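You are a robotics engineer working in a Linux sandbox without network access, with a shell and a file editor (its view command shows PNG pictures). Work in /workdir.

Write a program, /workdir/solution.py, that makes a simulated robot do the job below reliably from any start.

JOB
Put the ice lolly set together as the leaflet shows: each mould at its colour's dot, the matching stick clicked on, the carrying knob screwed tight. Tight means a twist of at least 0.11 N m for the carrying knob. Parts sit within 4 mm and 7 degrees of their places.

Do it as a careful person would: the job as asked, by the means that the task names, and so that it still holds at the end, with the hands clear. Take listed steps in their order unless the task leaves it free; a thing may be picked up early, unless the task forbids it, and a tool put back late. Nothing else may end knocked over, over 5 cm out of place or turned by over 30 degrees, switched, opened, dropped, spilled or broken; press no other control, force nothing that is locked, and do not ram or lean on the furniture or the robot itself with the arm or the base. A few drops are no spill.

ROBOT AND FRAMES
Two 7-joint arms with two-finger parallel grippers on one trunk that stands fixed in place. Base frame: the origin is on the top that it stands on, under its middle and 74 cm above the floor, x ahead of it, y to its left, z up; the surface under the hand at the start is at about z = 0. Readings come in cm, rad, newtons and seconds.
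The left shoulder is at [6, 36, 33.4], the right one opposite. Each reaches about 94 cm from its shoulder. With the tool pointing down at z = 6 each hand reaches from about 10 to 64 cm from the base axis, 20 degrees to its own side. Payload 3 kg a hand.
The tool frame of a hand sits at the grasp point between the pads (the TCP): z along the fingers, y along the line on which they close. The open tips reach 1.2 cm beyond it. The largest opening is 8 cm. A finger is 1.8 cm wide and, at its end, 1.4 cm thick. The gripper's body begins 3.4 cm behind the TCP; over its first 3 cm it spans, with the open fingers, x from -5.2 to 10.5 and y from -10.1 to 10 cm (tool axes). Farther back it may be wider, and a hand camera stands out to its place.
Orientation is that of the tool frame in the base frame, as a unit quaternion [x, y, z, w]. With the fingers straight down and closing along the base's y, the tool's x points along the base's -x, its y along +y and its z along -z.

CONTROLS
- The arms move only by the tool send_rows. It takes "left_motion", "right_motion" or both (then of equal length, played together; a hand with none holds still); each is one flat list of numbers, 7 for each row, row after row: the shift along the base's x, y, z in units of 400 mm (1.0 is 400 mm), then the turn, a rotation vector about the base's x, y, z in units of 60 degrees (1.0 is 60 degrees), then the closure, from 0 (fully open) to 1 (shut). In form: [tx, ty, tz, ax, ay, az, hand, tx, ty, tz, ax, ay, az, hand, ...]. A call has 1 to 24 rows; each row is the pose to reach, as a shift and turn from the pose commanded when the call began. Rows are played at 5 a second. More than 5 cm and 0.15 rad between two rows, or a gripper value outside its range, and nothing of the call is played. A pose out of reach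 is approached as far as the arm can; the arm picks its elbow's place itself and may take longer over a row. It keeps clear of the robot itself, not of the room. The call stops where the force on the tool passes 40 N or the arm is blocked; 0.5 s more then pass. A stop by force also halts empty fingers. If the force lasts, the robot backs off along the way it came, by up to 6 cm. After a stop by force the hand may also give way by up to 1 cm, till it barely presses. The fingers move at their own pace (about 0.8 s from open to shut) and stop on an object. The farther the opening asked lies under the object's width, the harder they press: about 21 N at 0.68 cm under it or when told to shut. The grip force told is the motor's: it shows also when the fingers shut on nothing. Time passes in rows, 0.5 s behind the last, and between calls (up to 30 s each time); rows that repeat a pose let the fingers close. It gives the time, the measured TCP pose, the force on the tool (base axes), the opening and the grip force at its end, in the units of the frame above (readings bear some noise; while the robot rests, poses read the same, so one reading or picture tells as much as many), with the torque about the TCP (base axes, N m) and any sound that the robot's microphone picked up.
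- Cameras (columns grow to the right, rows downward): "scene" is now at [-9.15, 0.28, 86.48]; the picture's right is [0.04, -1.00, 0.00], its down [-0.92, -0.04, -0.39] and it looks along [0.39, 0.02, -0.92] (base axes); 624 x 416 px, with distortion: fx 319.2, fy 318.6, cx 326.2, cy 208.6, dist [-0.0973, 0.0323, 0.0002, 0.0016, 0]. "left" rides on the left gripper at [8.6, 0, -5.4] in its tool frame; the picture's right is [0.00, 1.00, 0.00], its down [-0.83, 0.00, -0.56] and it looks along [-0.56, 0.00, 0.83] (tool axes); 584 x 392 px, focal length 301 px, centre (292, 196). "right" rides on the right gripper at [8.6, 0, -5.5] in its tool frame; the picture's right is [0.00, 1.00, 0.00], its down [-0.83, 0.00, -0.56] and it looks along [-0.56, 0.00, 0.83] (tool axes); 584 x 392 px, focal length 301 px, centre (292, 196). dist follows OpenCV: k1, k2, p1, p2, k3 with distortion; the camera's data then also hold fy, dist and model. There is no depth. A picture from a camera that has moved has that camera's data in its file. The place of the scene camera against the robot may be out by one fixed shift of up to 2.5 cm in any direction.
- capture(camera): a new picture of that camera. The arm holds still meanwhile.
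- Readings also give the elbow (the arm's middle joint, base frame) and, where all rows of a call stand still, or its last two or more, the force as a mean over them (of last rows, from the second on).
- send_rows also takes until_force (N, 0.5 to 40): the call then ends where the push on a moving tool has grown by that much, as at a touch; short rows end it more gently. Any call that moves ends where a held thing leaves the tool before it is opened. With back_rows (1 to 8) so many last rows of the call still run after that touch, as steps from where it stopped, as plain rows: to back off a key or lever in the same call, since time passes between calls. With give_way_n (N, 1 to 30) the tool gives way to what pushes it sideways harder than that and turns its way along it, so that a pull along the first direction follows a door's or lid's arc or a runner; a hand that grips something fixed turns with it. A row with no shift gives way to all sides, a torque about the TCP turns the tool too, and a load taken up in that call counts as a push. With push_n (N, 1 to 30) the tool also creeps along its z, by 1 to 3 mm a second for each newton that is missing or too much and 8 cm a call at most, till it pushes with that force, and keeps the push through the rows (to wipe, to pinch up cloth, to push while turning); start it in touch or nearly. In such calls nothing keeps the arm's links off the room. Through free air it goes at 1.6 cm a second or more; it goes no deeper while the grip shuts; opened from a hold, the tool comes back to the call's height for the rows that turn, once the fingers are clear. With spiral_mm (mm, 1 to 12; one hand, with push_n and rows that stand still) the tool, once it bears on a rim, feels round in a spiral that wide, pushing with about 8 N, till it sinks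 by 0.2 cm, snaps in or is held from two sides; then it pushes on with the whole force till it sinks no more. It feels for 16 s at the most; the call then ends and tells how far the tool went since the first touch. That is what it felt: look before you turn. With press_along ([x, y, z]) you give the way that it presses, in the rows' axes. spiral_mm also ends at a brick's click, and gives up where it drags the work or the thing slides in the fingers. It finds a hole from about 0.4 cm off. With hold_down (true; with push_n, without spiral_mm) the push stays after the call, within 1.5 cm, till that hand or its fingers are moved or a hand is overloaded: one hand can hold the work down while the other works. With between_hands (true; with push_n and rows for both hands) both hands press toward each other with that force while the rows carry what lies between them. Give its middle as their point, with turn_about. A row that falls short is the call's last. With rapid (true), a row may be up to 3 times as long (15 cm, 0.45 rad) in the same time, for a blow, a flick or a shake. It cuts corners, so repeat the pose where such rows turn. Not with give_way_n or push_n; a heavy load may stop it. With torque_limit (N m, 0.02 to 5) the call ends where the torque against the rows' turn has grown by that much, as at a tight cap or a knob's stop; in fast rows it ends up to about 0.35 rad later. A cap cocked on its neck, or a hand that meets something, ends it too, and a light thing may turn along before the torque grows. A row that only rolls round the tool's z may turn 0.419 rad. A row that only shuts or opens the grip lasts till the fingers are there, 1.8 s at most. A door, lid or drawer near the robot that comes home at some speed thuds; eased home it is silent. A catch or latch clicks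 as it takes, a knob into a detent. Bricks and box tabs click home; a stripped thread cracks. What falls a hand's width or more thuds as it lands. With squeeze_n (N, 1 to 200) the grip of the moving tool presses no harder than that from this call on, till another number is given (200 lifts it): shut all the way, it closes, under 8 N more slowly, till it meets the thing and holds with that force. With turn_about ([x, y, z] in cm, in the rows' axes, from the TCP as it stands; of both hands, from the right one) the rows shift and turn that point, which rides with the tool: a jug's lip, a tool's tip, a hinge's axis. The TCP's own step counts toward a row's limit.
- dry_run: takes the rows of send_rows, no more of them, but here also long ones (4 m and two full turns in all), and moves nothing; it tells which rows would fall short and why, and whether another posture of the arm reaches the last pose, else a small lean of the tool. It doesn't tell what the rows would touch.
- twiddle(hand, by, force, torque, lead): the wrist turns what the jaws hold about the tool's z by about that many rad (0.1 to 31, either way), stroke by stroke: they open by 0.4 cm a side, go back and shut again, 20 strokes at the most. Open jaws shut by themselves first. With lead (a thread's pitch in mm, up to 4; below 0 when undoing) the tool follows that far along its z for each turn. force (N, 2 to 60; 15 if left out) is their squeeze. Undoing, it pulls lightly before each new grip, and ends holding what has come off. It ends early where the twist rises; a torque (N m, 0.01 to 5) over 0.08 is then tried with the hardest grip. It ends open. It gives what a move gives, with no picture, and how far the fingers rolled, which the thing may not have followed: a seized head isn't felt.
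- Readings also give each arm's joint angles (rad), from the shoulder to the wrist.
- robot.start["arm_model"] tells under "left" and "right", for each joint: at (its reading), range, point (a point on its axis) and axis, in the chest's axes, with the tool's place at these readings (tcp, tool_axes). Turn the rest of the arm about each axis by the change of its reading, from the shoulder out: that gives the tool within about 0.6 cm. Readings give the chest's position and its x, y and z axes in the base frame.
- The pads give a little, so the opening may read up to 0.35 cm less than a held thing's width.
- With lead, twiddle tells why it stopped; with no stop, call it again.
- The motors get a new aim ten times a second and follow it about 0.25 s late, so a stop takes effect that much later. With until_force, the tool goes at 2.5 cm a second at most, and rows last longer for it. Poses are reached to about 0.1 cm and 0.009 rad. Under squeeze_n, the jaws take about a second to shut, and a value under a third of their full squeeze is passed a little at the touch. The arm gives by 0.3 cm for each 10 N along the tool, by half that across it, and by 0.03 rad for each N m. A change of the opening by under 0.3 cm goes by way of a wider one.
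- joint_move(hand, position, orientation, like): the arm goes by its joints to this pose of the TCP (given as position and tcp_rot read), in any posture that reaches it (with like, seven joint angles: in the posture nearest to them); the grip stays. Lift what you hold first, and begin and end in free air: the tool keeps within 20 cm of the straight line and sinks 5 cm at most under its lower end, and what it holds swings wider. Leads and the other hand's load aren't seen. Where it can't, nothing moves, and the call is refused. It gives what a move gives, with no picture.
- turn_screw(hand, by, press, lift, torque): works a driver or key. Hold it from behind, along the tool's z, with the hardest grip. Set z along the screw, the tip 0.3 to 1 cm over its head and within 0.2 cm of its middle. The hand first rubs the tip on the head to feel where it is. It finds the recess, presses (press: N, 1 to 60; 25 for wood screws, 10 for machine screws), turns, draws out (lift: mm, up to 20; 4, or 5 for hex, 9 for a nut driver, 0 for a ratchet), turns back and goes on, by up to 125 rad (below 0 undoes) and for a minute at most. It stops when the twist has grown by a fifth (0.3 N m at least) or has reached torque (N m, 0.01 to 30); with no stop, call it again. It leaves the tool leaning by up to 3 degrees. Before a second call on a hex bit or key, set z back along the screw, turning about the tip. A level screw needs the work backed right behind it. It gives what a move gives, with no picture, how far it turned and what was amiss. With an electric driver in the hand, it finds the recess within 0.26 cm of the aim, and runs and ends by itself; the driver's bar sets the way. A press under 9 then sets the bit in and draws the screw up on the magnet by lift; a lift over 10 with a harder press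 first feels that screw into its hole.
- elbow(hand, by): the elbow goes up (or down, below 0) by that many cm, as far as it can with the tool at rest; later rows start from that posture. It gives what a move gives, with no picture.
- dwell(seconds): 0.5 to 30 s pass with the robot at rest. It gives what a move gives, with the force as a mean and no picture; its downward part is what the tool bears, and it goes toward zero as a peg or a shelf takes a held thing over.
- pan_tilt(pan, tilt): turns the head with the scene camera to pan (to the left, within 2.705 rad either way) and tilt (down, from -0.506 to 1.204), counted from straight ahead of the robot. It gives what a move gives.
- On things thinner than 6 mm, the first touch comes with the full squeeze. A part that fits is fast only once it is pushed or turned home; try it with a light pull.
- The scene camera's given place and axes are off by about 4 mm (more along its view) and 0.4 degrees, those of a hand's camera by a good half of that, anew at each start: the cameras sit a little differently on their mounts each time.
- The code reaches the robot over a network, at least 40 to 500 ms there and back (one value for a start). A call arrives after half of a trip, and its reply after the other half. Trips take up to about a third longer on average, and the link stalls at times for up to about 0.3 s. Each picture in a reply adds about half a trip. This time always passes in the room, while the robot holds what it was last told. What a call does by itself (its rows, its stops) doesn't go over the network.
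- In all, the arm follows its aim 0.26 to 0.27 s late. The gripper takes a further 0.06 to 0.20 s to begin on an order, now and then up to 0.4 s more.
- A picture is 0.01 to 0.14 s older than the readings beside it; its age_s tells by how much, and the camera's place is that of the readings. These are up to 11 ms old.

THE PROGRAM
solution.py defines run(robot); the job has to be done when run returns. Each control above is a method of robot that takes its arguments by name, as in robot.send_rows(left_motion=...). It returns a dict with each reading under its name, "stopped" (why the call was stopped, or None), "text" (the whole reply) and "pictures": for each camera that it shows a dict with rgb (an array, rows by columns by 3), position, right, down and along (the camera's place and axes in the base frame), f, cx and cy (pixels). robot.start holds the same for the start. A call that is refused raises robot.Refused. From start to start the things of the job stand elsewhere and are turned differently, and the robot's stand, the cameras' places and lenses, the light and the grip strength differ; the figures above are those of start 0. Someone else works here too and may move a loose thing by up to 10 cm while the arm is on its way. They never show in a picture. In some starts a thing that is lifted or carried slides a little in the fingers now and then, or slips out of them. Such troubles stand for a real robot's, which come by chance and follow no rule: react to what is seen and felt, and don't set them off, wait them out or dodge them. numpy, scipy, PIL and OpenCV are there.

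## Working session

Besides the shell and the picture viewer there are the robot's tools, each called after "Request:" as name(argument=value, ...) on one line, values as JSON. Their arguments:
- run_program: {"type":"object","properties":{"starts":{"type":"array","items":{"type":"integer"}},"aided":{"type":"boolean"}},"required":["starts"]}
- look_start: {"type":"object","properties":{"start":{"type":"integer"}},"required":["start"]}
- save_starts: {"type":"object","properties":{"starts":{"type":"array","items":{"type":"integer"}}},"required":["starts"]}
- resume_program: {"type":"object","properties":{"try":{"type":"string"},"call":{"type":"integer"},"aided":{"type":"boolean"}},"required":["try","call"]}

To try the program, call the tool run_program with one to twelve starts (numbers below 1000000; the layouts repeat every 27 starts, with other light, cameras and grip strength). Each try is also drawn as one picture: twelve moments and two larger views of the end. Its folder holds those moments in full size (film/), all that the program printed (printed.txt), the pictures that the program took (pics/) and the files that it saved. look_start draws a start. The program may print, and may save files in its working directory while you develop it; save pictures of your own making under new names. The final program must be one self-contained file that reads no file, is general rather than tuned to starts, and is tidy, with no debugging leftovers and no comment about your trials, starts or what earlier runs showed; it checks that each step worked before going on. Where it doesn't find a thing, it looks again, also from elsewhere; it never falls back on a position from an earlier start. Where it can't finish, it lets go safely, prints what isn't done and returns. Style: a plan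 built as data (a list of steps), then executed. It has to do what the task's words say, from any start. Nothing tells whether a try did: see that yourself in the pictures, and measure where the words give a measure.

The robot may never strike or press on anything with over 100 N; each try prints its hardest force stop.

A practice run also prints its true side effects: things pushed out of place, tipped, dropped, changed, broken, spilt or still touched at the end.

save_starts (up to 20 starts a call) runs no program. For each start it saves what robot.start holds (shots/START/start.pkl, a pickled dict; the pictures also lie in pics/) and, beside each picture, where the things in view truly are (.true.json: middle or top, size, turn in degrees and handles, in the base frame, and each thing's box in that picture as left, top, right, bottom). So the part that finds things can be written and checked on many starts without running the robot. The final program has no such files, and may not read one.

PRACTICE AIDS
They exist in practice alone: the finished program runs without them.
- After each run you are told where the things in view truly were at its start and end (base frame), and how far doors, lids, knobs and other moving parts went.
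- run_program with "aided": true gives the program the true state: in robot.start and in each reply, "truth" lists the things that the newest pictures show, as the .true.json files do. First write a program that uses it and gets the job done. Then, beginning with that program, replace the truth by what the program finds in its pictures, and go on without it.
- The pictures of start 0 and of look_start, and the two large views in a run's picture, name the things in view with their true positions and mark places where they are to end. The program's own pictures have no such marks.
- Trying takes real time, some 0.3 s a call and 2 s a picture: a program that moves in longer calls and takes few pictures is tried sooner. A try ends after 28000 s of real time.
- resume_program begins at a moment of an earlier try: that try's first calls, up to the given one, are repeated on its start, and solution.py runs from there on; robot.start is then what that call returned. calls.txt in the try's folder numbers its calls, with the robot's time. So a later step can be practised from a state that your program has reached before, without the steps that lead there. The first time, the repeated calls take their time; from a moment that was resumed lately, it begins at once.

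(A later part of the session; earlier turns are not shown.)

Request:
run_program(starts=[15,24,6], aided=true)

```text
start 15: the program ran to its end; ended at 533 s after 227 calls; force stops 0; side effects: none; picture: runs/018_start15/film.png
truly, at the start (base frame, cm): lolly rack middle [24.6, 0.4, 3.2], turned -47.0 degrees; red lolly mould middle [32.8, 30.0, 4.5], turned -100.0 degrees; orange lolly mould middle [41.6, 36.3, 4.5], turned -100.0 degrees; yellow lolly mould middle [31.4, 22.4, 4.5], turned -100.0 degrees; green lolly mould middle [43.0, 7.1, 4.0], turned 26.0 degrees; blue lolly mould middle [34.3, 37.7, 4.5], turned -100.0 degrees; purple lolly mould middle [40.2, 28.7, 4.5], turned -100.0 degrees; red lolly stick middle [41.9, -38.2, 5.9], turned -94.0 degrees; orange lolly stick middle [33.9, -37.7, 5.9], turned -94.0 degrees; yellow lolly stick middle [42.3, -30.4, 5.9], turned -94.0 degrees; green lolly stick middle [34.8, -22.1, 5.9], turned -94.0 degrees; blue lolly stick middle [48.2, -7.9, 2.9], turned 5.0 degrees; purple lolly stick middle [34.3, -29.9, 5.9], turned -94.0 degrees; carrying knob middle [25.5, 31.4, 5.7], turned 80.0 degrees; lolly leaflet middle [61.5, 6.9, 13.3], turned -89.0 degrees; orange t-shirt middle [61.8, -40.3, 3.6]
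truly, at the end (base frame, cm): lolly rack middle [24.9, 0.2, 3.2], turned -55.0 degrees; red lolly mould middle [32.8, 30.0, 4.5], turned -100.0 degrees; orange lolly mould middle [27.7, 2.0, 4.6], turned 125.0 degrees; yellow lolly mould middle [31.4, 22.4, 4.5], turned -100.0 degrees; green lolly mould middle [43.0, 7.1, 4.0], turned 26.0 degrees; blue lolly mould middle [22.1, -1.7, 4.5], turned 125.0 degrees; purple lolly mould middle [40.2, 28.7, 4.5], turned -100.0 degrees; red lolly stick middle [41.9, -38.2, 5.9], turned -94.0 degrees; orange lolly stick middle [28.0, 2.3, 7.8], turned -55.0 degrees; yellow lolly stick middle [42.3, -30.4, 5.9], turned -94.0 degrees; green lolly stick middle [34.8, -22.1, 5.9], turned -94.0 degrees; blue lolly stick middle [48.2, -7.9, 2.9], turned 5.0 degrees; purple lolly stick middle [34.3, -29.9, 5.9], turned -94.0 degrees; carrying knob middle [24.9, 0.2, 10.3], turned -47.0 degrees; mould block middle [32.8, 30.0, 1.1], turned -100.0 degrees; drying stand middle [38.3, -30.1, 3.4], turned -94.0 degrees
truly, parts that move: second window sash turns from 0 (shut) to 80 (open) degrees: 0 at the start, 0 to 0 on the way, 0 at the end
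 [ 0.   0.1 10.6] 133.0 0 R -53.0  
slow 1 [24.97  0.4  13.2 ] h -1.51 q7 1.88 T [-0.24, 0.06, 0.0] F 8.4 o 1.27 K [ 0.   0.  10.5] -145.0 0 R -55.0  
slow 2 [24.94  0.33 12.76] h -1.95 q7 1.75 T [-0.05, 0.02, -0.01] F 7.4 o 1.2 K [-0.1  0.  10.4] -77.0 0 R -55.0  
slow 3 [25.02  0.22 12.37] h -2.34 q7 1.88 T [-0.07, 0.05, 0.0] F 8.5 o 1.22 K [ 0.   0.  10.3] 6.0 0 R -55.0  
1.0]
left_wrist_torque: [-0.02, 0.03, 0.02]
left_opening: 2.65
left_gripper_force: 0.0
left_joint angles: [0.003, -0.6, -0.002, 1.901, -0.002, 1.597, 0.0]
left_elbow: [-4.86, 36.27, 64.02]
right_position: [25.02, 0.22, 12.37]
right_tcp_rot: [0.364, 0.931, -0.001, 0.006]
right_wrist_force: [4.2, -3.8, 8.5]
right_wrist_torque: [-0.07, 0.05, 0.0]
right_opening: 1.22
right_gripper_force: 41.6
right_joint angles: [0.705, 0.024, 0.379, 2.7, -0.054, 0.419, 1.878]
right_elbow: [10.54, -28.23, 65.17]
right joints allow a turn about the tool's z of: [0.175, -5.411]
chest position: [0.01, -0.0, 33.39]
chest axes: [[1.0, 0.0, 0.0001], [0.0, 1.0, 0.0], [-0.0001, 0.0, 1.0]]
head pan, tilt: [-0.035, 1.122]
step 0 [24.84  0.22 12.1 ] h -2.61 q7 0.4 T [-0.01, 0.07, -0.01] F 3.5 o 1.21 K [ 0.   0.  10.3] 16.0 0 R -55.0  
step 1 [24.83  0.23 12.1 ] h -2.61 q7 0.5 T [-0.03, 0.03, -0.02] F 2.7 o 1.21 K [ 0.   0.  10.3] 10.0 0 R -55.0  
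step 2 [24.82  0.24 12.09] h -2.62 q7 0.6 T [0.01, 0.05, 0.02] F 3.3 o 1.21 K [ 0.   0.  10.3] 4.0 0 R -55.0  
step 3 [24.81  0.23 12.09] h -2.62 q7 0.7 T [-0.06, 0.19, -0.02] F 3.6 o 1.21 K [ 0.   0.  10.3] -1.0 0 R -55.0  
step 4 [24.81  0.23 12.09] h -2.62 q7 0.79 T [-0.02, 0.07, 0.0] F 2.8 o 1.21 K [ 0.   0.  10.3] -7.0 0 R -55.0  
step 5 [24.8   0.24 12.09] h -2.62 q7 0.9 T [-0.05, 0.0, 0.0] F 3.4 o 1.21 K [ 0.   0.  10.3] -13.0 0 R -55.0  
step 6 [24.8   0.25 12.09] h -2.62 q7 0.99 T [0.01, -0.02, -0.02] F 0.6 o 1.21 K [ 0.   0.  10.3] -18.0 0 R -55.0  
step 7 [24.87  0.2  12.09] h -2.62 q7 1.09 T [-0.04, 0.02, 0.02] F -0.3 o 1.21 K [ 0.   0.  10.3] -24.0 0 R -55.0  
step 8 [24.86  0.21 12.09] h -2.62 q7 1.2 T [-0.03, 0.02, 0.03] F 2.5 o 1.21 K [ 0.   0.  10.3] -30.0 0 R -55.0  
step 9 [24.87  0.21 12.09] h -2.62 q7 1.3 T [0.0, 0.01, 0.03] F 3.0 o 1.21 K [ 0.   0.  10.3] -36.0 0 R -55.0  
step 10 [24.87  0.22 12.09] h -2.62 q7 1.4 T [0.0, 0.03, -0.03] F 3.3 o 1.21 K [ 0.   0.  10.3] -41.0 0 R -55.0  
step 11 [24.87  0.2  12.08] h -2.63 q7 1.5 T [-0.03, 0.03, 0.06] F 2.7 o 1.21 K [ 0.   0.  10.3] -47.0 0 R -55.0  
The lolly set is put together.
calls 227 pics 58 cpu 85

start 24: the program ran to its end; ended at 468 s after 225 calls; force stops 1, the hardest at 40 N; side effects: none; picture: runs/018_start24/film.png
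truly, at the start (base frame, cm): lolly rack middle [35.0, -5.0, 3.2], turned 25.0 degrees; red lolly mould middle [34.0, 28.7, 4.5], turned -89.0 degrees; orange lolly mould middle [31.6, 48.1, 4.0], turned -69.0 degrees; yellow lolly mould middle [34.2, 20.9, 4.5], turned -89.0 degrees; green lolly mould middle [41.7, 21.1, 4.5], turned -89.0 degrees; blue lolly mould middle [33.8, 36.5, 4.5], turned -89.0 degrees; purple lolly mould middle [41.5, 28.9, 4.5], turned -89.0 degrees; red lolly stick middle [51.2, -40.6, 2.5], turned -174.0 degrees; orange lolly stick middle [32.8, -39.8, 5.9], turned -82.0 degrees; yellow lolly stick middle [52.0, -26.4, 1.9], turned 64.0 degrees; green lolly stick middle [30.7, -24.4, 5.9], turned -82.0 degrees; blue lolly stick middle [45.5, -23.2, 1.9], turned -86.0 degrees; purple lolly stick middle [31.8, -32.1, 5.9], turned -82.0 degrees; carrying knob middle [21.7, 28.0, 5.2], turned -23.0 degrees; lolly leaflet middle [61.6, 0.4, 13.3], turned -91.0 degrees; orange t-shirt middle [61.7, -40.3, 3.5]
truly, at the end (base frame, cm): lolly rack middle [38.5, -9.5, 3.2], turned 34.0 degrees; red lolly mould middle [34.0, 28.7, 4.5], turned -89.0 degrees; orange lolly mould middle [36.6, -6.7, 4.9], turned -146.0 degrees; yellow lolly mould middle [34.2, 20.9, 4.5], turned -89.0 degrees; green lolly mould middle [41.7, 21.1, 4.5], turned -89.0 degrees; blue lolly mould middle [40.4, -12.4, 4.5], turned -145.0 degrees; purple lolly mould middle [41.5, 28.9, 4.5], turned -89.0 degrees; orange lolly stick middle [35.8, -6.8, 7.9], turned -146.0 degrees; green lolly stick middle [32.1, -26.3, 5.9], turned -84.0 degrees; blue lolly stick middle [45.5, -23.2, 1.9], turned -86.0 degrees; purple lolly stick middle [33.0, -34.0, 5.9], turned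 -84.0 degrees; carrying knob middle [38.5, -9.5, 10.4], turned -112.0 degrees; lolly leaflet middle [61.6, 0.4, 13.3], turned -91.0 degrees; drying stand middle [37.0, -33.6, 3.4], turned -84.0 degrees; mould block middle [34.0, 28.7, 1.1], turned -89.0 degrees
truly, parts that move: second window sash turns from 0 (shut) to 80 (open) degrees: 0 at the start, 0 to 0 on the way, 0 at the end
5, -0.2, 0.0] F 8.3 o 3.05 K [ 0.   0.  10.4] 72.0 0 R 25.0  
slow 2 [35.22 -4.52 13.75] h -0.71 q7 1.87 T [-0.06, 0.05, 0.03] F 9.0 o 3.11 K [ 0.   0.  10.4] -29.0 0 R 23.0  
slow 3 [35.43 -4.51 13.7 ] h -0.76 q7 -3.18 T [-0.07, -0.04, -0.02] F 1.4 o 0.0 K [ 0.   0.  10.4] -112.0 0 R 34.0 stopped in row 3 (right hand): the torque grew by the amount asked; th 
97, 0.003]
left_elbow: [-5.05, 36.09, 64.09]
right_position: [35.43, -4.51, 13.7]
right_tcp_rot: [0.904, 0.427, 0.005, -0.003]
right_wrist_force: [-0.1, 0.3, 1.4]
right_wrist_torque: [-0.07, -0.04, -0.02]
right_opening: 0.0
right_gripper_force: 23.2
right_joint angles: [0.34, 0.035, 0.473, 2.637, -0.028, 0.461, -3.185]
right_elbow: [12.7, -29.66, 64.54]
right joints allow a turn about the tool's z of: [5.236, -0.349]
chest position: [0.01, -0.01, 33.39]
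chest axes: [[1.0, 0.0, 0.0], [0.0, 1.0, 0.0], [0.0, 0.0, 1.0]]
head pan, tilt: [0.126, 1.077]
stops so far: 1, the hardest at 40 N
stopped in row 3 (right hand): the torque grew by the amount asked; the commanded pose is now the measured one
step 0 [35.42 -4.48 13.71] h -0.75 q7 -3.08 T [-0.02, -0.03, 0.0] F 3.3 o 0.0 K [ 0.   0.  10.4] -112.0 0 R 34.0  
step 1 [35.45 -4.43 13.69] h -0.77 q7 -2.99 T [-0.04, 0.0, 0.04] F 2.3 o 0.0 K [ 0.   0.  10.4] -112.0 0 R 34.0  
step 2 [35.46 -4.46 13.73] h -0.73 q7 -2.89 T [-0.04, 0.0, -0.04] F 0.5 o 0.0 K [ 0.   0.  10.4] -112.0 0 R 34.0  
step 3 [35.44 -4.42 13.71] h -0.75 q7 -2.79 T [-0.03, -0.01, -0.01] F 3.5 o 0.0 K [ 0.   0.  10.4] -112.0 0 R 34.0  
step 4 [35.52 -4.44 13.73] h -0.73 q7 -2.68 T [-0.01, -0.02, 0.01] F 2.2 o 0.0 K [ 0.   0.  10.4] -112.0 0 R 34.0  
step 5 [35.51 -4.46 13.73] h -0.73 q7 -2.58 T [0.03, 0.0, -0.01] F 2.3 o 0.0 K [ 0.   0.  10.4] -112.0 0 R 34.0  
step 6 [35.52 -4.49 13.72] h -0.74 q7 -2.48 T [-0.02, -0.02, 0.0] F 3.2 o 0.0 K [ 0.   0.  10.4] -112.0 0 R 34.0  
step 7 [35.49 -4.49 13.69] h -0.77 q7 -2.39 T [0.01, -0.02, 0.04] F 2.6 o 0.0 K [ 0.   0.  10.4] -112.0 0 R 34.0  
step 8 [35.41 -4.53 13.73] h -0.73 q7 -2.29 T [0.0, 0.02, 0.01] F -0.5 o 0.0 K [ 0.   0.  10.4] -112.0 0 R 34.0  
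step 9 [35.45 -4.5  13.71] h -0.75 q7 -2.19 T [-0.04, 0.01, 0.03] F 2.3 o 0.0 K [ 0.   0.  10.4] -112.0 0 R 34.0  
step 10 [35.44 -4.49 13.71] h -0.75 q7 -2.09 T [0.05, 0.04, 0.01] F 0.8 o 0.0 K [ 0.   0.  10.4] -112.0 0 R 34.0  
step 11 [35.45 -4.49 13.71] h -0.75 q7 -1.99 T [0.01, 0.0, -0.02] F 0.4 o 0.0 K [ 0.   0.  10.4] -112.0 0 R 34.0  
The lolly set is put together.
calls 225 pics 58 cpu 78

start 6: the program ran to its end; ended at 517 s after 257 calls; force stops 0; side effects: none; picture: runs/018_start6/film.png
truly, at the start (base frame, cm): lolly rack middle [28.4, -10.2, 3.2], turned 169.0 degrees; red lolly mould middle [34.5, 18.5, 4.5], turned -90.0 degrees; orange lolly mould middle [47.7, 38.5, 4.0], turned -128.0 degrees; yellow lolly mould middle [34.5, 10.7, 4.5], turned -90.0 degrees; green lolly mould middle [42.0, 10.7, 4.5], turned -90.0 degrees; blue lolly mould middle [33.9, 32.3, 4.0], turned -162.0 degrees; purple lolly mould middle [42.0, 18.5, 4.5], turned -90.0 degrees; red lolly stick middle [45.5, -41.3, 1.3], turned -86.0 degrees; orange lolly stick middle [28.0, -44.6, 5.9], turned -94.0 degrees; yellow lolly stick middle [43.1, -39.7, 2.6], turned -44.0 degrees; green lolly stick middle [29.1, -29.0, 5.9], turned -94.0 degrees; blue lolly stick middle [37.1, -29.6, 5.9], turned -94.0 degrees; purple lolly stick middle [28.6, -36.8, 5.9], turned -94.0 degrees; carrying knob middle [19.0, 23.4, 5.2], turned 56.0 degrees; lolly leaflet middle [58.5, -7.3, 13.3], turned -91.0 degrees; drying stand middle [32.5, -37.1, 3.4], turned -94.0 degrees
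truly, at the end (base frame, cm): lolly rack middle [33.9, -11.0, 3.2], turned 169.0 degrees; red lolly mould middle [34.5, 18.5, 4.5], turned -90.0 degrees; orange lolly mould middle [33.2, -14.3, 4.5], turned -11.0 degrees; yellow lolly mould middle [34.5, 10.7, 4.5], turned -90.0 degrees; green lolly mould middle [42.0, 10.7, 4.5], turned -90.0 degrees; blue lolly mould middle [34.5, -7.7, 4.5], turned -12.0 degrees; purple lolly mould middle [42.0, 18.5, 4.5], turned -90.0 degrees; red lolly stick middle [45.5, -41.3, 1.3], turned -86.0 degrees; orange lolly stick middle [33.2, -14.3, 7.6], turned 168.0 degrees; yellow lolly stick middle [43.1, -39.7, 2.6], turned -44.0 degrees; green lolly stick middle [29.1, -29.0, 5.9], turned -94.0 degrees; blue lolly stick middle [37.1, -29.6, 5.9], turned -94.0 degrees; purple lolly stick middle [28.5, -36.8, 5.9], turned -94.0 degrees; carrying knob middle [33.9, -11.0, 10.4], turned -174.0 degrees; drying stand middle [32.5, -37.1, 3.4], turned -94.0 degrees; lolly leaflet middle [58.5, -7.3, 13.3], turned -91.0 degrees
truly, parts that move: second window sash turns from 0 (shut) to 80 (open) degrees: 0 at the start, 0 to 0 on the way, 0 at the end
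29  13.11] h -1.47 q7 1.68 T [-0.25, 0.19, 0.03] F 8.0 o 1.2 K [ 0.   0.  10.4] -44.0 0 R 165.0  
slow 3 [ 28.49 -10.2   10.31] h -4.27 q7 -2.06 T [-0.02, -0.03, -0.01] F 0.4 o 0.02 K [ 0.   0.  10.4] -172.0 0 R 173.0 stopped in row 12 (right hand): the torque grew by the amount asked; t 
, -0.602, -0.002, 1.902, 0.0, 1.597, 0.0]
left_elbow: [-4.82, 35.7, 64.19]
right_position: [28.49, -10.2, 10.31]
right_tcp_rot: [0.995, -0.102, 0.005, -0.001]
right_wrist_force: [0.2, 0.8, 0.4]
right_wrist_torque: [-0.02, -0.03, -0.01]
right_opening: 0.02
right_gripper_force: 23.4
right_joint angles: [0.862, -0.056, -0.012, 2.909, -0.028, 0.279, -2.061]
right_elbow: [10.18, -31.0, 65.32]
right joints allow a turn about the tool's z of: [4.189, -1.571]
chest position: [-0.01, -0.0, 33.41]
chest axes: [[1.0, 0.0, 0.0], [0.0, 1.0, 0.0], [0.0, 0.0, 1.0]]
head pan, tilt: [-0.099, 1.117]
stopped in row 12 (right hand): the torque grew by the amount asked; the commanded pose is now the measured one
step 0 [ 28.51 -10.22  10.35] h -4.23 q7 -1.96 T [-0.06, -0.08, 0.08] F 0.0 o 0.02 K [ 0.1  0.  10.4] -172.0 0 R 173.0  
step 1 [ 28.57 -10.17  10.35] h -4.23 q7 -1.86 T [-0.05, -0.22, 0.09] F 1.7 o 0.02 K [ 0.1  0.  10.4] -172.0 0 R 173.0  
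step 2 [ 28.53 -10.2   10.29] h -4.29 q7 -1.76 T [-0.04, -0.13, 0.08] F 1.7 o 0.02 K [ 0.  -0.1 10.4] -172.0 0 R 173.0  
step 3 [ 28.5  -10.16  10.34] h -4.24 q7 -1.65 T [-0.01, -0.11, 0.06] F 1.8 o 0.02 K [ 0.   0.  10.4] -172.0 0 R 173.0  
step 4 [ 28.53 -10.18  10.37] h -4.21 q7 -1.56 T [-0.13, -0.14, 0.13] F 1.2 o 0.02 K [ 0.  -0.1 10.4] -172.0 1 R 172.0  
step 5 [ 28.47 -10.21  10.4 ] h -4.18 q7 -1.47 T [-0.06, -0.03, 0.05] F 0.8 o 0.02 K [ 0.  -0.1 10.5] -172.0 1 R 172.0  
step 6 [ 28.56 -10.14  10.4 ] h -4.18 q7 -1.37 T [-0.06, -0.04, 0.07] F 0.8 o 0.02 K [-0.1 -0.1 10.5] -173.0 1 R 171.0  
step 7 [ 28.48 -10.07  10.4 ] h -4.18 q7 -1.27 T [-0.09, -0.15, 0.11] F 2.0 o 0.02 K [ 0.  -0.2 10.6] -173.0 2 R 171.0  
step 8 [ 28.41 -10.1   10.38] h -4.2 q7 -1.15 T [-0.11, -0.16, 0.14] F 2.8 o 0.02 K [-0.1 -0.5 10.8] -173.0 4 R 171.0  
step 9 [ 28.45 -10.12  10.31] h -4.27 q7 -1.08 T [-0.11, -0.18, 0.1] F 1.2 o 0.02 K [-0.1 -0.7 10.9] -173.0 5 R 171.0  
step 10 [ 28.44 -10.12  10.29] h -4.29 q7 -0.98 T [-0.05, -0.09, 0.09] F 0.6 o 0.02 K [-0.1 -0.9 11.1] -173.0 7 R 171.0  
step 11 [ 28.43 -10.21  10.35] h -4.23 q7 -0.87 T [-0.06, -0.01, 0.08] F 1.3 o 0.02 K [-0.2 -1.2 11.2] -173.0 9 R 171.0  
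The lolly set is put together.
calls 257 pics 71 cpu 117
```

```bash
cd /workdir; for s in 15 24 6; do echo == $s; grep -v "^step\|^left_\|^right\|^chest\|^head" runs/018_start$s/printed.txt | sed 's/stopped in row/row/; s/(right hand): the//' | cut -c1-170; done
```

```text
== 15
above [24.86  0.39 16.65] h 1.94 q7 -1.33 T [0.01, -0.01, 0.02] F -0.4 o 3.03 K [ 0.2  0.  12.3] -121.0 1 R -47.0  
off 0.6 [24.7  -0.23 15.84] h 1.13 q7 -1.31 T [-0.02, 0.01, 0.0] F 0.0 o 3.03 K [ 0.  -0.6 11.5] -121.0 1 R -47.0 row 7  force on the tool changed by as muc 
off 0.45 [24.81 -0.03 15.82] h 1.11 q7 -1.31 T [0.02, -0.01, -0.01] F 0.1 o 3.03 K [ 0.1 -0.4 11.5] -121.0 1 R -47.0 row 7  force on the tool changed by as muc 
off 0.3 [24.72  0.07 15.84] h 1.13 q7 -1.31 T [0.01, 0.02, 0.04] F 0.1 o 3.03 K [ 0.  -0.3 11.5] -121.0 1 R -47.0 row 8  force on the tool changed by as muc 
off 0.15 [24.83  0.33 15.43] h 0.72 q7 -1.29 T [0.03, -0.05, -0.02] F -0.8 o 3.03 K [ 0.1  0.  11. ] -121.0 0 R -47.0 row 9  force on the tool changed by as muc 
off -0.3 [24.93  0.68 15.83] h 1.12 q7 -1.31 T [-0.01, -0.01, 0.01] F 0.5 o 3.03 K [ 0.2  0.4 11.5] -121.0 0 R -47.0 row 7  force on the tool changed by as muc 
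off -0.45 [25.04  0.83 15.84] h 1.13 q7 -1.31 T [0.02, 0.01, 0.01] F 1.2 o 3.03 K [ 0.4  0.5 11.5] -121.0 0 R -47.0 row 7  force on the tool changed by as muc 
off 0 [24.75  0.33 15.41] h 0.7 q7 -1.29 T [-0.1, -0.07, 0.01] F -1.2 o 3.03 K [ 0.  -0.1 11. ] -121.0 0 R -47.0 row 10  force on the tool changed by as mu 
first 3.21894 1.0 -3.64774 2.07694 [3.316, -2.269]
first stroke [24.74  0.32 15.41] h 0.7 q7 -1.17 T [0.25, 0.0, 0.0] F -1.9 o 3.03 K [ 0.1  0.1 11.1] -128.0 1 R -48.0 row 2  torque grew by the amount asked; th 
pull [24.77  0.23 15.45] h 0.74 q7 -1.18 T [0.05, 0.04, 0.02] F -0.6 o 3.03 K [ 0.1  0.1 11.1] -128.0 1 R -48.0 row 3  force on the tool changed by as muc 
down [24.75  0.28 15.43] h 0.72 q7 -1.18 T [0.11, -0.01, 0.03] F 0.3 o 3.03 K [ 0.1  0.1 11.1] -128.0 1 R -48.0 row 2  force on the tool changed by as muc 
open [24.74  0.28 15.42] h 0.71 q7 -1.18 T [0.0, -0.01, 0.02] F 0.1 o 4.44 K [ 0.  0. 11.] -127.0 0 R -48.0  
stroke 0 [24.81  0.79 15.32] h 0.61 q7 1.8 T [-0.2, -0.06, 0.04] F 7.8 o 3.01 K [-0.1  0.  11. ] -55.0 1 R -52.0  
stroke 1 [24.96  0.37 14.82] h 0.11 q7 1.8 T [-0.28, 0.18, -0.03] F 7.3 o 3.05 K [-0.1  0.  10.9] 5.0 1 R -53.0  
stroke 2 [24.8   0.47 14.39] h -0.32 q7 1.8 T [-0.27, 0.12, -0.03] F 7.6 o 3.06 K [ 0.   0.  10.7] 65.0 0 R -53.0  
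slow 0 [24.87  0.43 13.99] h -0.72 q7 1.67 T [0.19, 0.01, 0.02] F 7.0 o 3.06 K [ 0.   0.1 10.6] 133.0 0 R -53.0  
slow 1 [24.97  0.4  13.2 ] h -1.51 q7 1.88 T [-0.24, 0.06, 0.0] F 8.4 o 1.27 K [ 0.   0.  10.5] -145.0 0 R -55.0  
slow 2 [24.94  0.33 12.76] h -1.95 q7 1.75 T [-0.05, 0.02, -0.01] F 7.4 o 1.2 K [-0.1  0.  10.4] -77.0 0 R -55.0  
slow 3 [25.02  0.22 12.37] h -2.34 q7 1.88 T [-0.07, 0.05, 0.0] F 8.5 o 1.22 K [ 0.   0.  10.3] 6.0 0 R -55.0  
1.0]
The lolly set is put together.
calls 227 pics 58 cpu 85
== 24
above [34.92 -5.03 16.33] h 1.87 q7 -1.22 T [-0.02, -0.04, -0.01] F 0.0 o 3.06 K [-0.1  0.  12. ] -81.0 0 R 25.0  
off 0.6 [34.52 -5.18 15.77] h 1.31 q7 -1.21 T [-0.04, 0.01, -0.01] F -0.4 o 3.06 K [-0.5 -0.2 11.5] -81.0 0 R 25.0 row 6  force on the tool changed by as muc 
off 0.45 [34.6  -5.19 15.74] h 1.28 q7 -1.21 T [0.04, -0.02, 0.02] F 0.2 o 3.06 K [-0.4 -0.2 11.5] -81.0 0 R 25.0 row 5  force on the tool changed by as muc 
off 0.3 [34.79 -5.17 15.76] h 1.3 q7 -1.22 T [0.0, -0.01, 0.01] F 0.4 o 3.06 K [-0.2 -0.2 11.5] -81.0 0 R 25.0 row 6  force on the tool changed by as muc 
off 0.15 [34.84 -4.99 15.76] h 1.3 q7 -1.21 T [-0.05, -0.02, 0.01] F 0.5 o 3.06 K [-0.2  0.  11.5] -81.0 0 R 25.0 row 5  force on the tool changed by as muc 
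off -0.3 [35.26 -4.79 15.74] h 1.28 q7 -1.21 T [0.02, -0.02, 0.01] F -1.0 o 3.06 K [ 0.2  0.2 11.5] -81.0 0 R 25.0 row 6  force on the tool changed by as muc 
off -0.45 [35.44 -4.79 15.74] h 1.28 q7 -1.21 T [-0.02, -0.01, 0.0] F 1.3 o 3.06 K [ 0.4  0.2 11.5] -81.0 0 R 25.0 row 6  force on the tool changed by as muc 
off 0 [35.02 -5.   15.33] h 0.87 q7 -1.21 T [0.07, -0.07, 0.0] F 0.2 o 3.06 K [ 0.  0. 11.] -81.0 0 R 25.0 row 8  force on the tool changed by as muc 
first 3.13294 1.0 -3.64774 2.07694 [3.142, -2.443]
first stroke [35.02 -4.96 15.23] h 0.77 q7 1.83 T [-0.19, 0.16, 0.0] F 6.3 o 3.02 K [ 0.  0. 11.] 105.0 0 R 25.0  
pull [35.   -4.97 15.23] h 0.77 q7 1.83 T [0.04, 0.02, 0.01] F -0.6 o 3.02 K [ 0.  0. 11.] 106.0 0 R 25.0 row 5  force on the tool changed by as muc 
down [35.03 -4.96 15.23] h 0.77 q7 1.83 T [-0.06, 0.02, 0.01] F 0.2 o 3.02 K [ 0.  0. 11.] 106.0 0 R 25.0 row 2  force on the tool changed by as muc 
open [35.02 -4.96 15.22] h 0.76 q7 1.83 T [-0.01, -0.01, -0.02] F 0.8 o 4.45 K [ 0.  0. 11.] 106.0 0 R 25.0  
stroke 0 [35.03 -5.01 15.36] h 0.9 q7 1.82 T [-0.2, 0.08, 0.0] F 9.2 o 3.04 K [ 0.   0.  10.8] 165.0 0 R 25.0  
stroke 1 [35.02 -4.92 14.92] h 0.46 q7 1.83 T [-0.11, 0.06, -0.01] F 8.5 o 3.05 K [ 0.   0.1 10.7] -135.0 0 R 25.0  
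stroke 2 [34.98 -4.91 14.52] h 0.06 q7 1.83 T [-0.2, 0.1, -0.06] F 7.9 o 3.06 K [ 0.   0.  10.6] -75.0 0 R 25.0  
slow 0 [34.97 -4.81 14.15] h -0.31 q7 1.71 T [-0.27, 0.08, -0.03] F 7.8 o 3.05 K [ 0.   0.  10.5] -7.0 0 R 25.0  
slow 1 [35.06 -4.8  13.65] h -0.81 q7 1.87 T [0.25, -0.2, 0.0] F 8.3 o 3.05 K [ 0.   0.  10.4] 72.0 0 R 25.0  
slow 2 [35.22 -4.52 13.75] h -0.71 q7 1.87 T [-0.06, 0.05, 0.03] F 9.0 o 3.11 K [ 0.   0.  10.4] -29.0 0 R 23.0  
slow 3 [35.43 -4.51 13.7 ] h -0.76 q7 -3.18 T [-0.07, -0.04, -0.02] F 1.4 o 0.0 K [ 0.   0.  10.4] -112.0 0 R 34.0 row 3  torque grew by the amount asked; th 
97, 0.003]
stops so far: 1, the hardest at 40 N
row 3  torque grew by the amount asked; the commanded pose is now the measured one
The lolly set is put together.
calls 225 pics 58 cpu 78
== 6
Trying to knob: the knob is not where it was.
above [ 28.06 -10.66  16.58] h 2.0 q7 -0.04 T [0.01, -0.02, -0.01] F -0.2 o 3.05 K [-0.1 -0.2 12.4] -174.0 1 R 169.0  
off 0.6 [ 27.63 -10.23  15.69] h 1.11 q7 -0.03 T [0.01, 0.01, 0.0] F 0.2 o 3.05 K [-0.5  0.2 11.5] -174.0 1 R 169.0 row 7  force on the tool changed by as muc 
off 0.45 [ 27.7  -10.33  15.68] h 1.1 q7 -0.03 T [-0.01, -0.01, 0.01] F 0.8 o 3.05 K [-0.4  0.1 11.5] -174.0 1 R 169.0 row 7  force on the tool changed by as muc 
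off 0.3 [ 27.99 -10.36  15.69] h 1.11 q7 -0.04 T [0.0, -0.02, -0.03] F 0.2 o 3.05 K [-0.2  0.1 11.5] -174.0 1 R 169.0 row 8  force on the tool changed by as muc 
off 0.15 [ 28.12 -10.44  15.7 ] h 1.12 q7 -0.04 T [0.02, -0.03, -0.01] F 0.7 o 3.05 K [-0.1  0.  11.5] -174.0 1 R 169.0 row 8  force on the tool changed by as muc 
off -0.3 [ 28.43 -10.81  15.67] h 1.09 q7 -0.04 T [-0.03, -0.01, 0.01] F 1.5 o 3.05 K [ 0.3 -0.3 11.5] -174.0 1 R 169.0 row 7  force on the tool changed by as muc 
off -0.45 [ 28.38 -10.84  15.68] h 1.1 q7 -0.05 T [-0.03, -0.03, -0.01] F -0.3 o 3.05 K [ 0.2 -0.4 11.5] -174.0 1 R 169.0 row 8  force on the tool changed by as muc 
off 0 [ 28.13 -10.6   15.26] h 0.68 q7 -0.04 T [-0.01, 0.03, -0.1] F 0.3 o 3.05 K [ 0.  -0.1 11.1] -174.0 0 R 169.0 row 10  force on the tool changed by as mu 
first 1.9669400000000001 1.0 -3.64774 2.07694 [2.094, -3.665]
first stroke [ 28.04 -10.68  15.22] h 0.64 q7 0.16 T [-0.07, -0.12, 0.01] F -0.3 o 3.03 K [ 0.  0. 11.] 173.0 0 R 168.0 row 3  torque grew by the amount asked; th 
pull [ 28.03 -10.65  15.22] h 0.64 q7 0.16 T [-0.09, -0.03, 0.0] F 0.1 o 3.04 K [ 0.  0. 11.] 173.0 0 R 168.0 row 2  force on the tool changed by as muc 
down [ 28.03 -10.64  15.22] h 0.64 q7 0.16 T [-0.06, -0.05, -0.02] F 0.1 o 3.04 K [ 0.  0. 11.] 173.0 0 R 168.0 row 3  force on the tool changed by as muc 
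open [ 28.03 -10.65  15.21] h 0.63 q7 0.16 T [-0.04, 0.0, 0.05] F 0.1 o 4.43 K [ 0.  0. 11.] 173.0 0 R 168.0  
stroke 0 [ 28.4  -10.09  15.19] h 0.61 q7 1.53 T [-0.05, 0.05, -0.01] F 6.4 o 3.03 K [ 0.   0.  10.9] -92.0 0 R 166.0  
stroke 1 [ 28.5  -10.37  14.75] h 0.17 q7 1.5 T [0.02, 0.14, 0.02] F 3.6 o 3.05 K [ 0.   0.  10.8] -2.0 0 R 165.0  
stroke 2 [ 28.48 -10.31  14.36] h -0.22 q7 1.55 T [-0.03, 0.06, 0.0] F 6.4 o 3.04 K [ 0.   0.  10.7] 85.0 0 R 165.0  
slow 0 [ 28.44 -10.27  14.02] h -0.56 q7 1.78 T [-0.02, 0.02, -0.01] F 5.9 o 3.05 K [ 0.   0.  10.6] 161.0 0 R 165.0  
slow 1 [ 28.44 -10.22  13.72] h -0.86 q7 1.79 T [-0.03, -0.17, -0.03] F 7.4 o 3.05 K [ 0.   0.  10.5] -111.0 0 R 165.0  
slow 2 [ 28.57 -10.29  13.11] h -1.47 q7 1.68 T [-0.25, 0.19, 0.03] F 8.0 o 1.2 K [ 0.   0.  10.4] -44.0 0 R 165.0  
slow 3 [ 28.49 -10.2   10.31] h -4.27 q7 -2.06 T [-0.02, -0.03, -0.01] F 0.4 o 0.02 K [ 0.   0.  10.4] -172.0 0 R 173.0 row 12  torque grew by the amount asked; t 
, -0.602, -0.002, 1.902, 0.0, 1.597, 0.0]
row 12  torque grew by the amount asked; the commanded pose is now the measured one
The lolly set is put together.
calls 257 pics 71 cpu 117
```

```bash
cd /workdir && ls . src tools runs && wc -l src/*.py
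```

```text
.:
build.py
core.py
dev.txt
pics
py
runs
shots
solution.py
src
start0
tools
view

runs:
003_start0
004_start0
005_start13
005_start15
006_start3
006_start4
007_start13
008_start0
008_start1
008_start11
008_start14
008_start15
008_start17
008_start19
008_start2
008_start23
008_start24
008_start6
008_start9
009_start15
009_start2
009_start23
009_start24
010_start15
010_start2
010_start24
011_start15
012_start2
013_start0
013_start15
013_start24
013_start6
014_start15
015_start0
016_start15
017_start6
018_start15
018_start24
018_start6

src:
00_head.py
10_geometry.py
20_arm.py
30_space.py
40_things.py
45_vision.py
50_finding.py
55_scene.py
60_robot.py
65_planning.py
70_looking.py
80_handling.py
90_plan.py

tools:
colstat.py
dev.py
devlog.py
ev.sh
exlib.py
kin0.py
montage.py
ortho.py
overlay2.py
overlay3.py
overlay_arm.py
rl.py
showlog.py
testfind.py
testplan.py
x_dry.py
x_knob.py
x_mini.py
   12 src/00_head.py
  177 src/10_geometry.py
  147 src/20_arm.py
  132 src/30_space.py
  107 src/40_things.py
  251 src/45_vision.py
  272 src/50_finding.py
   70 src/55_scene.py
  159 src/60_robot.py
  215 src/65_planning.py
  193 src/70_looking.py
  200 src/80_handling.py
   32 src/90_plan.py
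 1967 total
```

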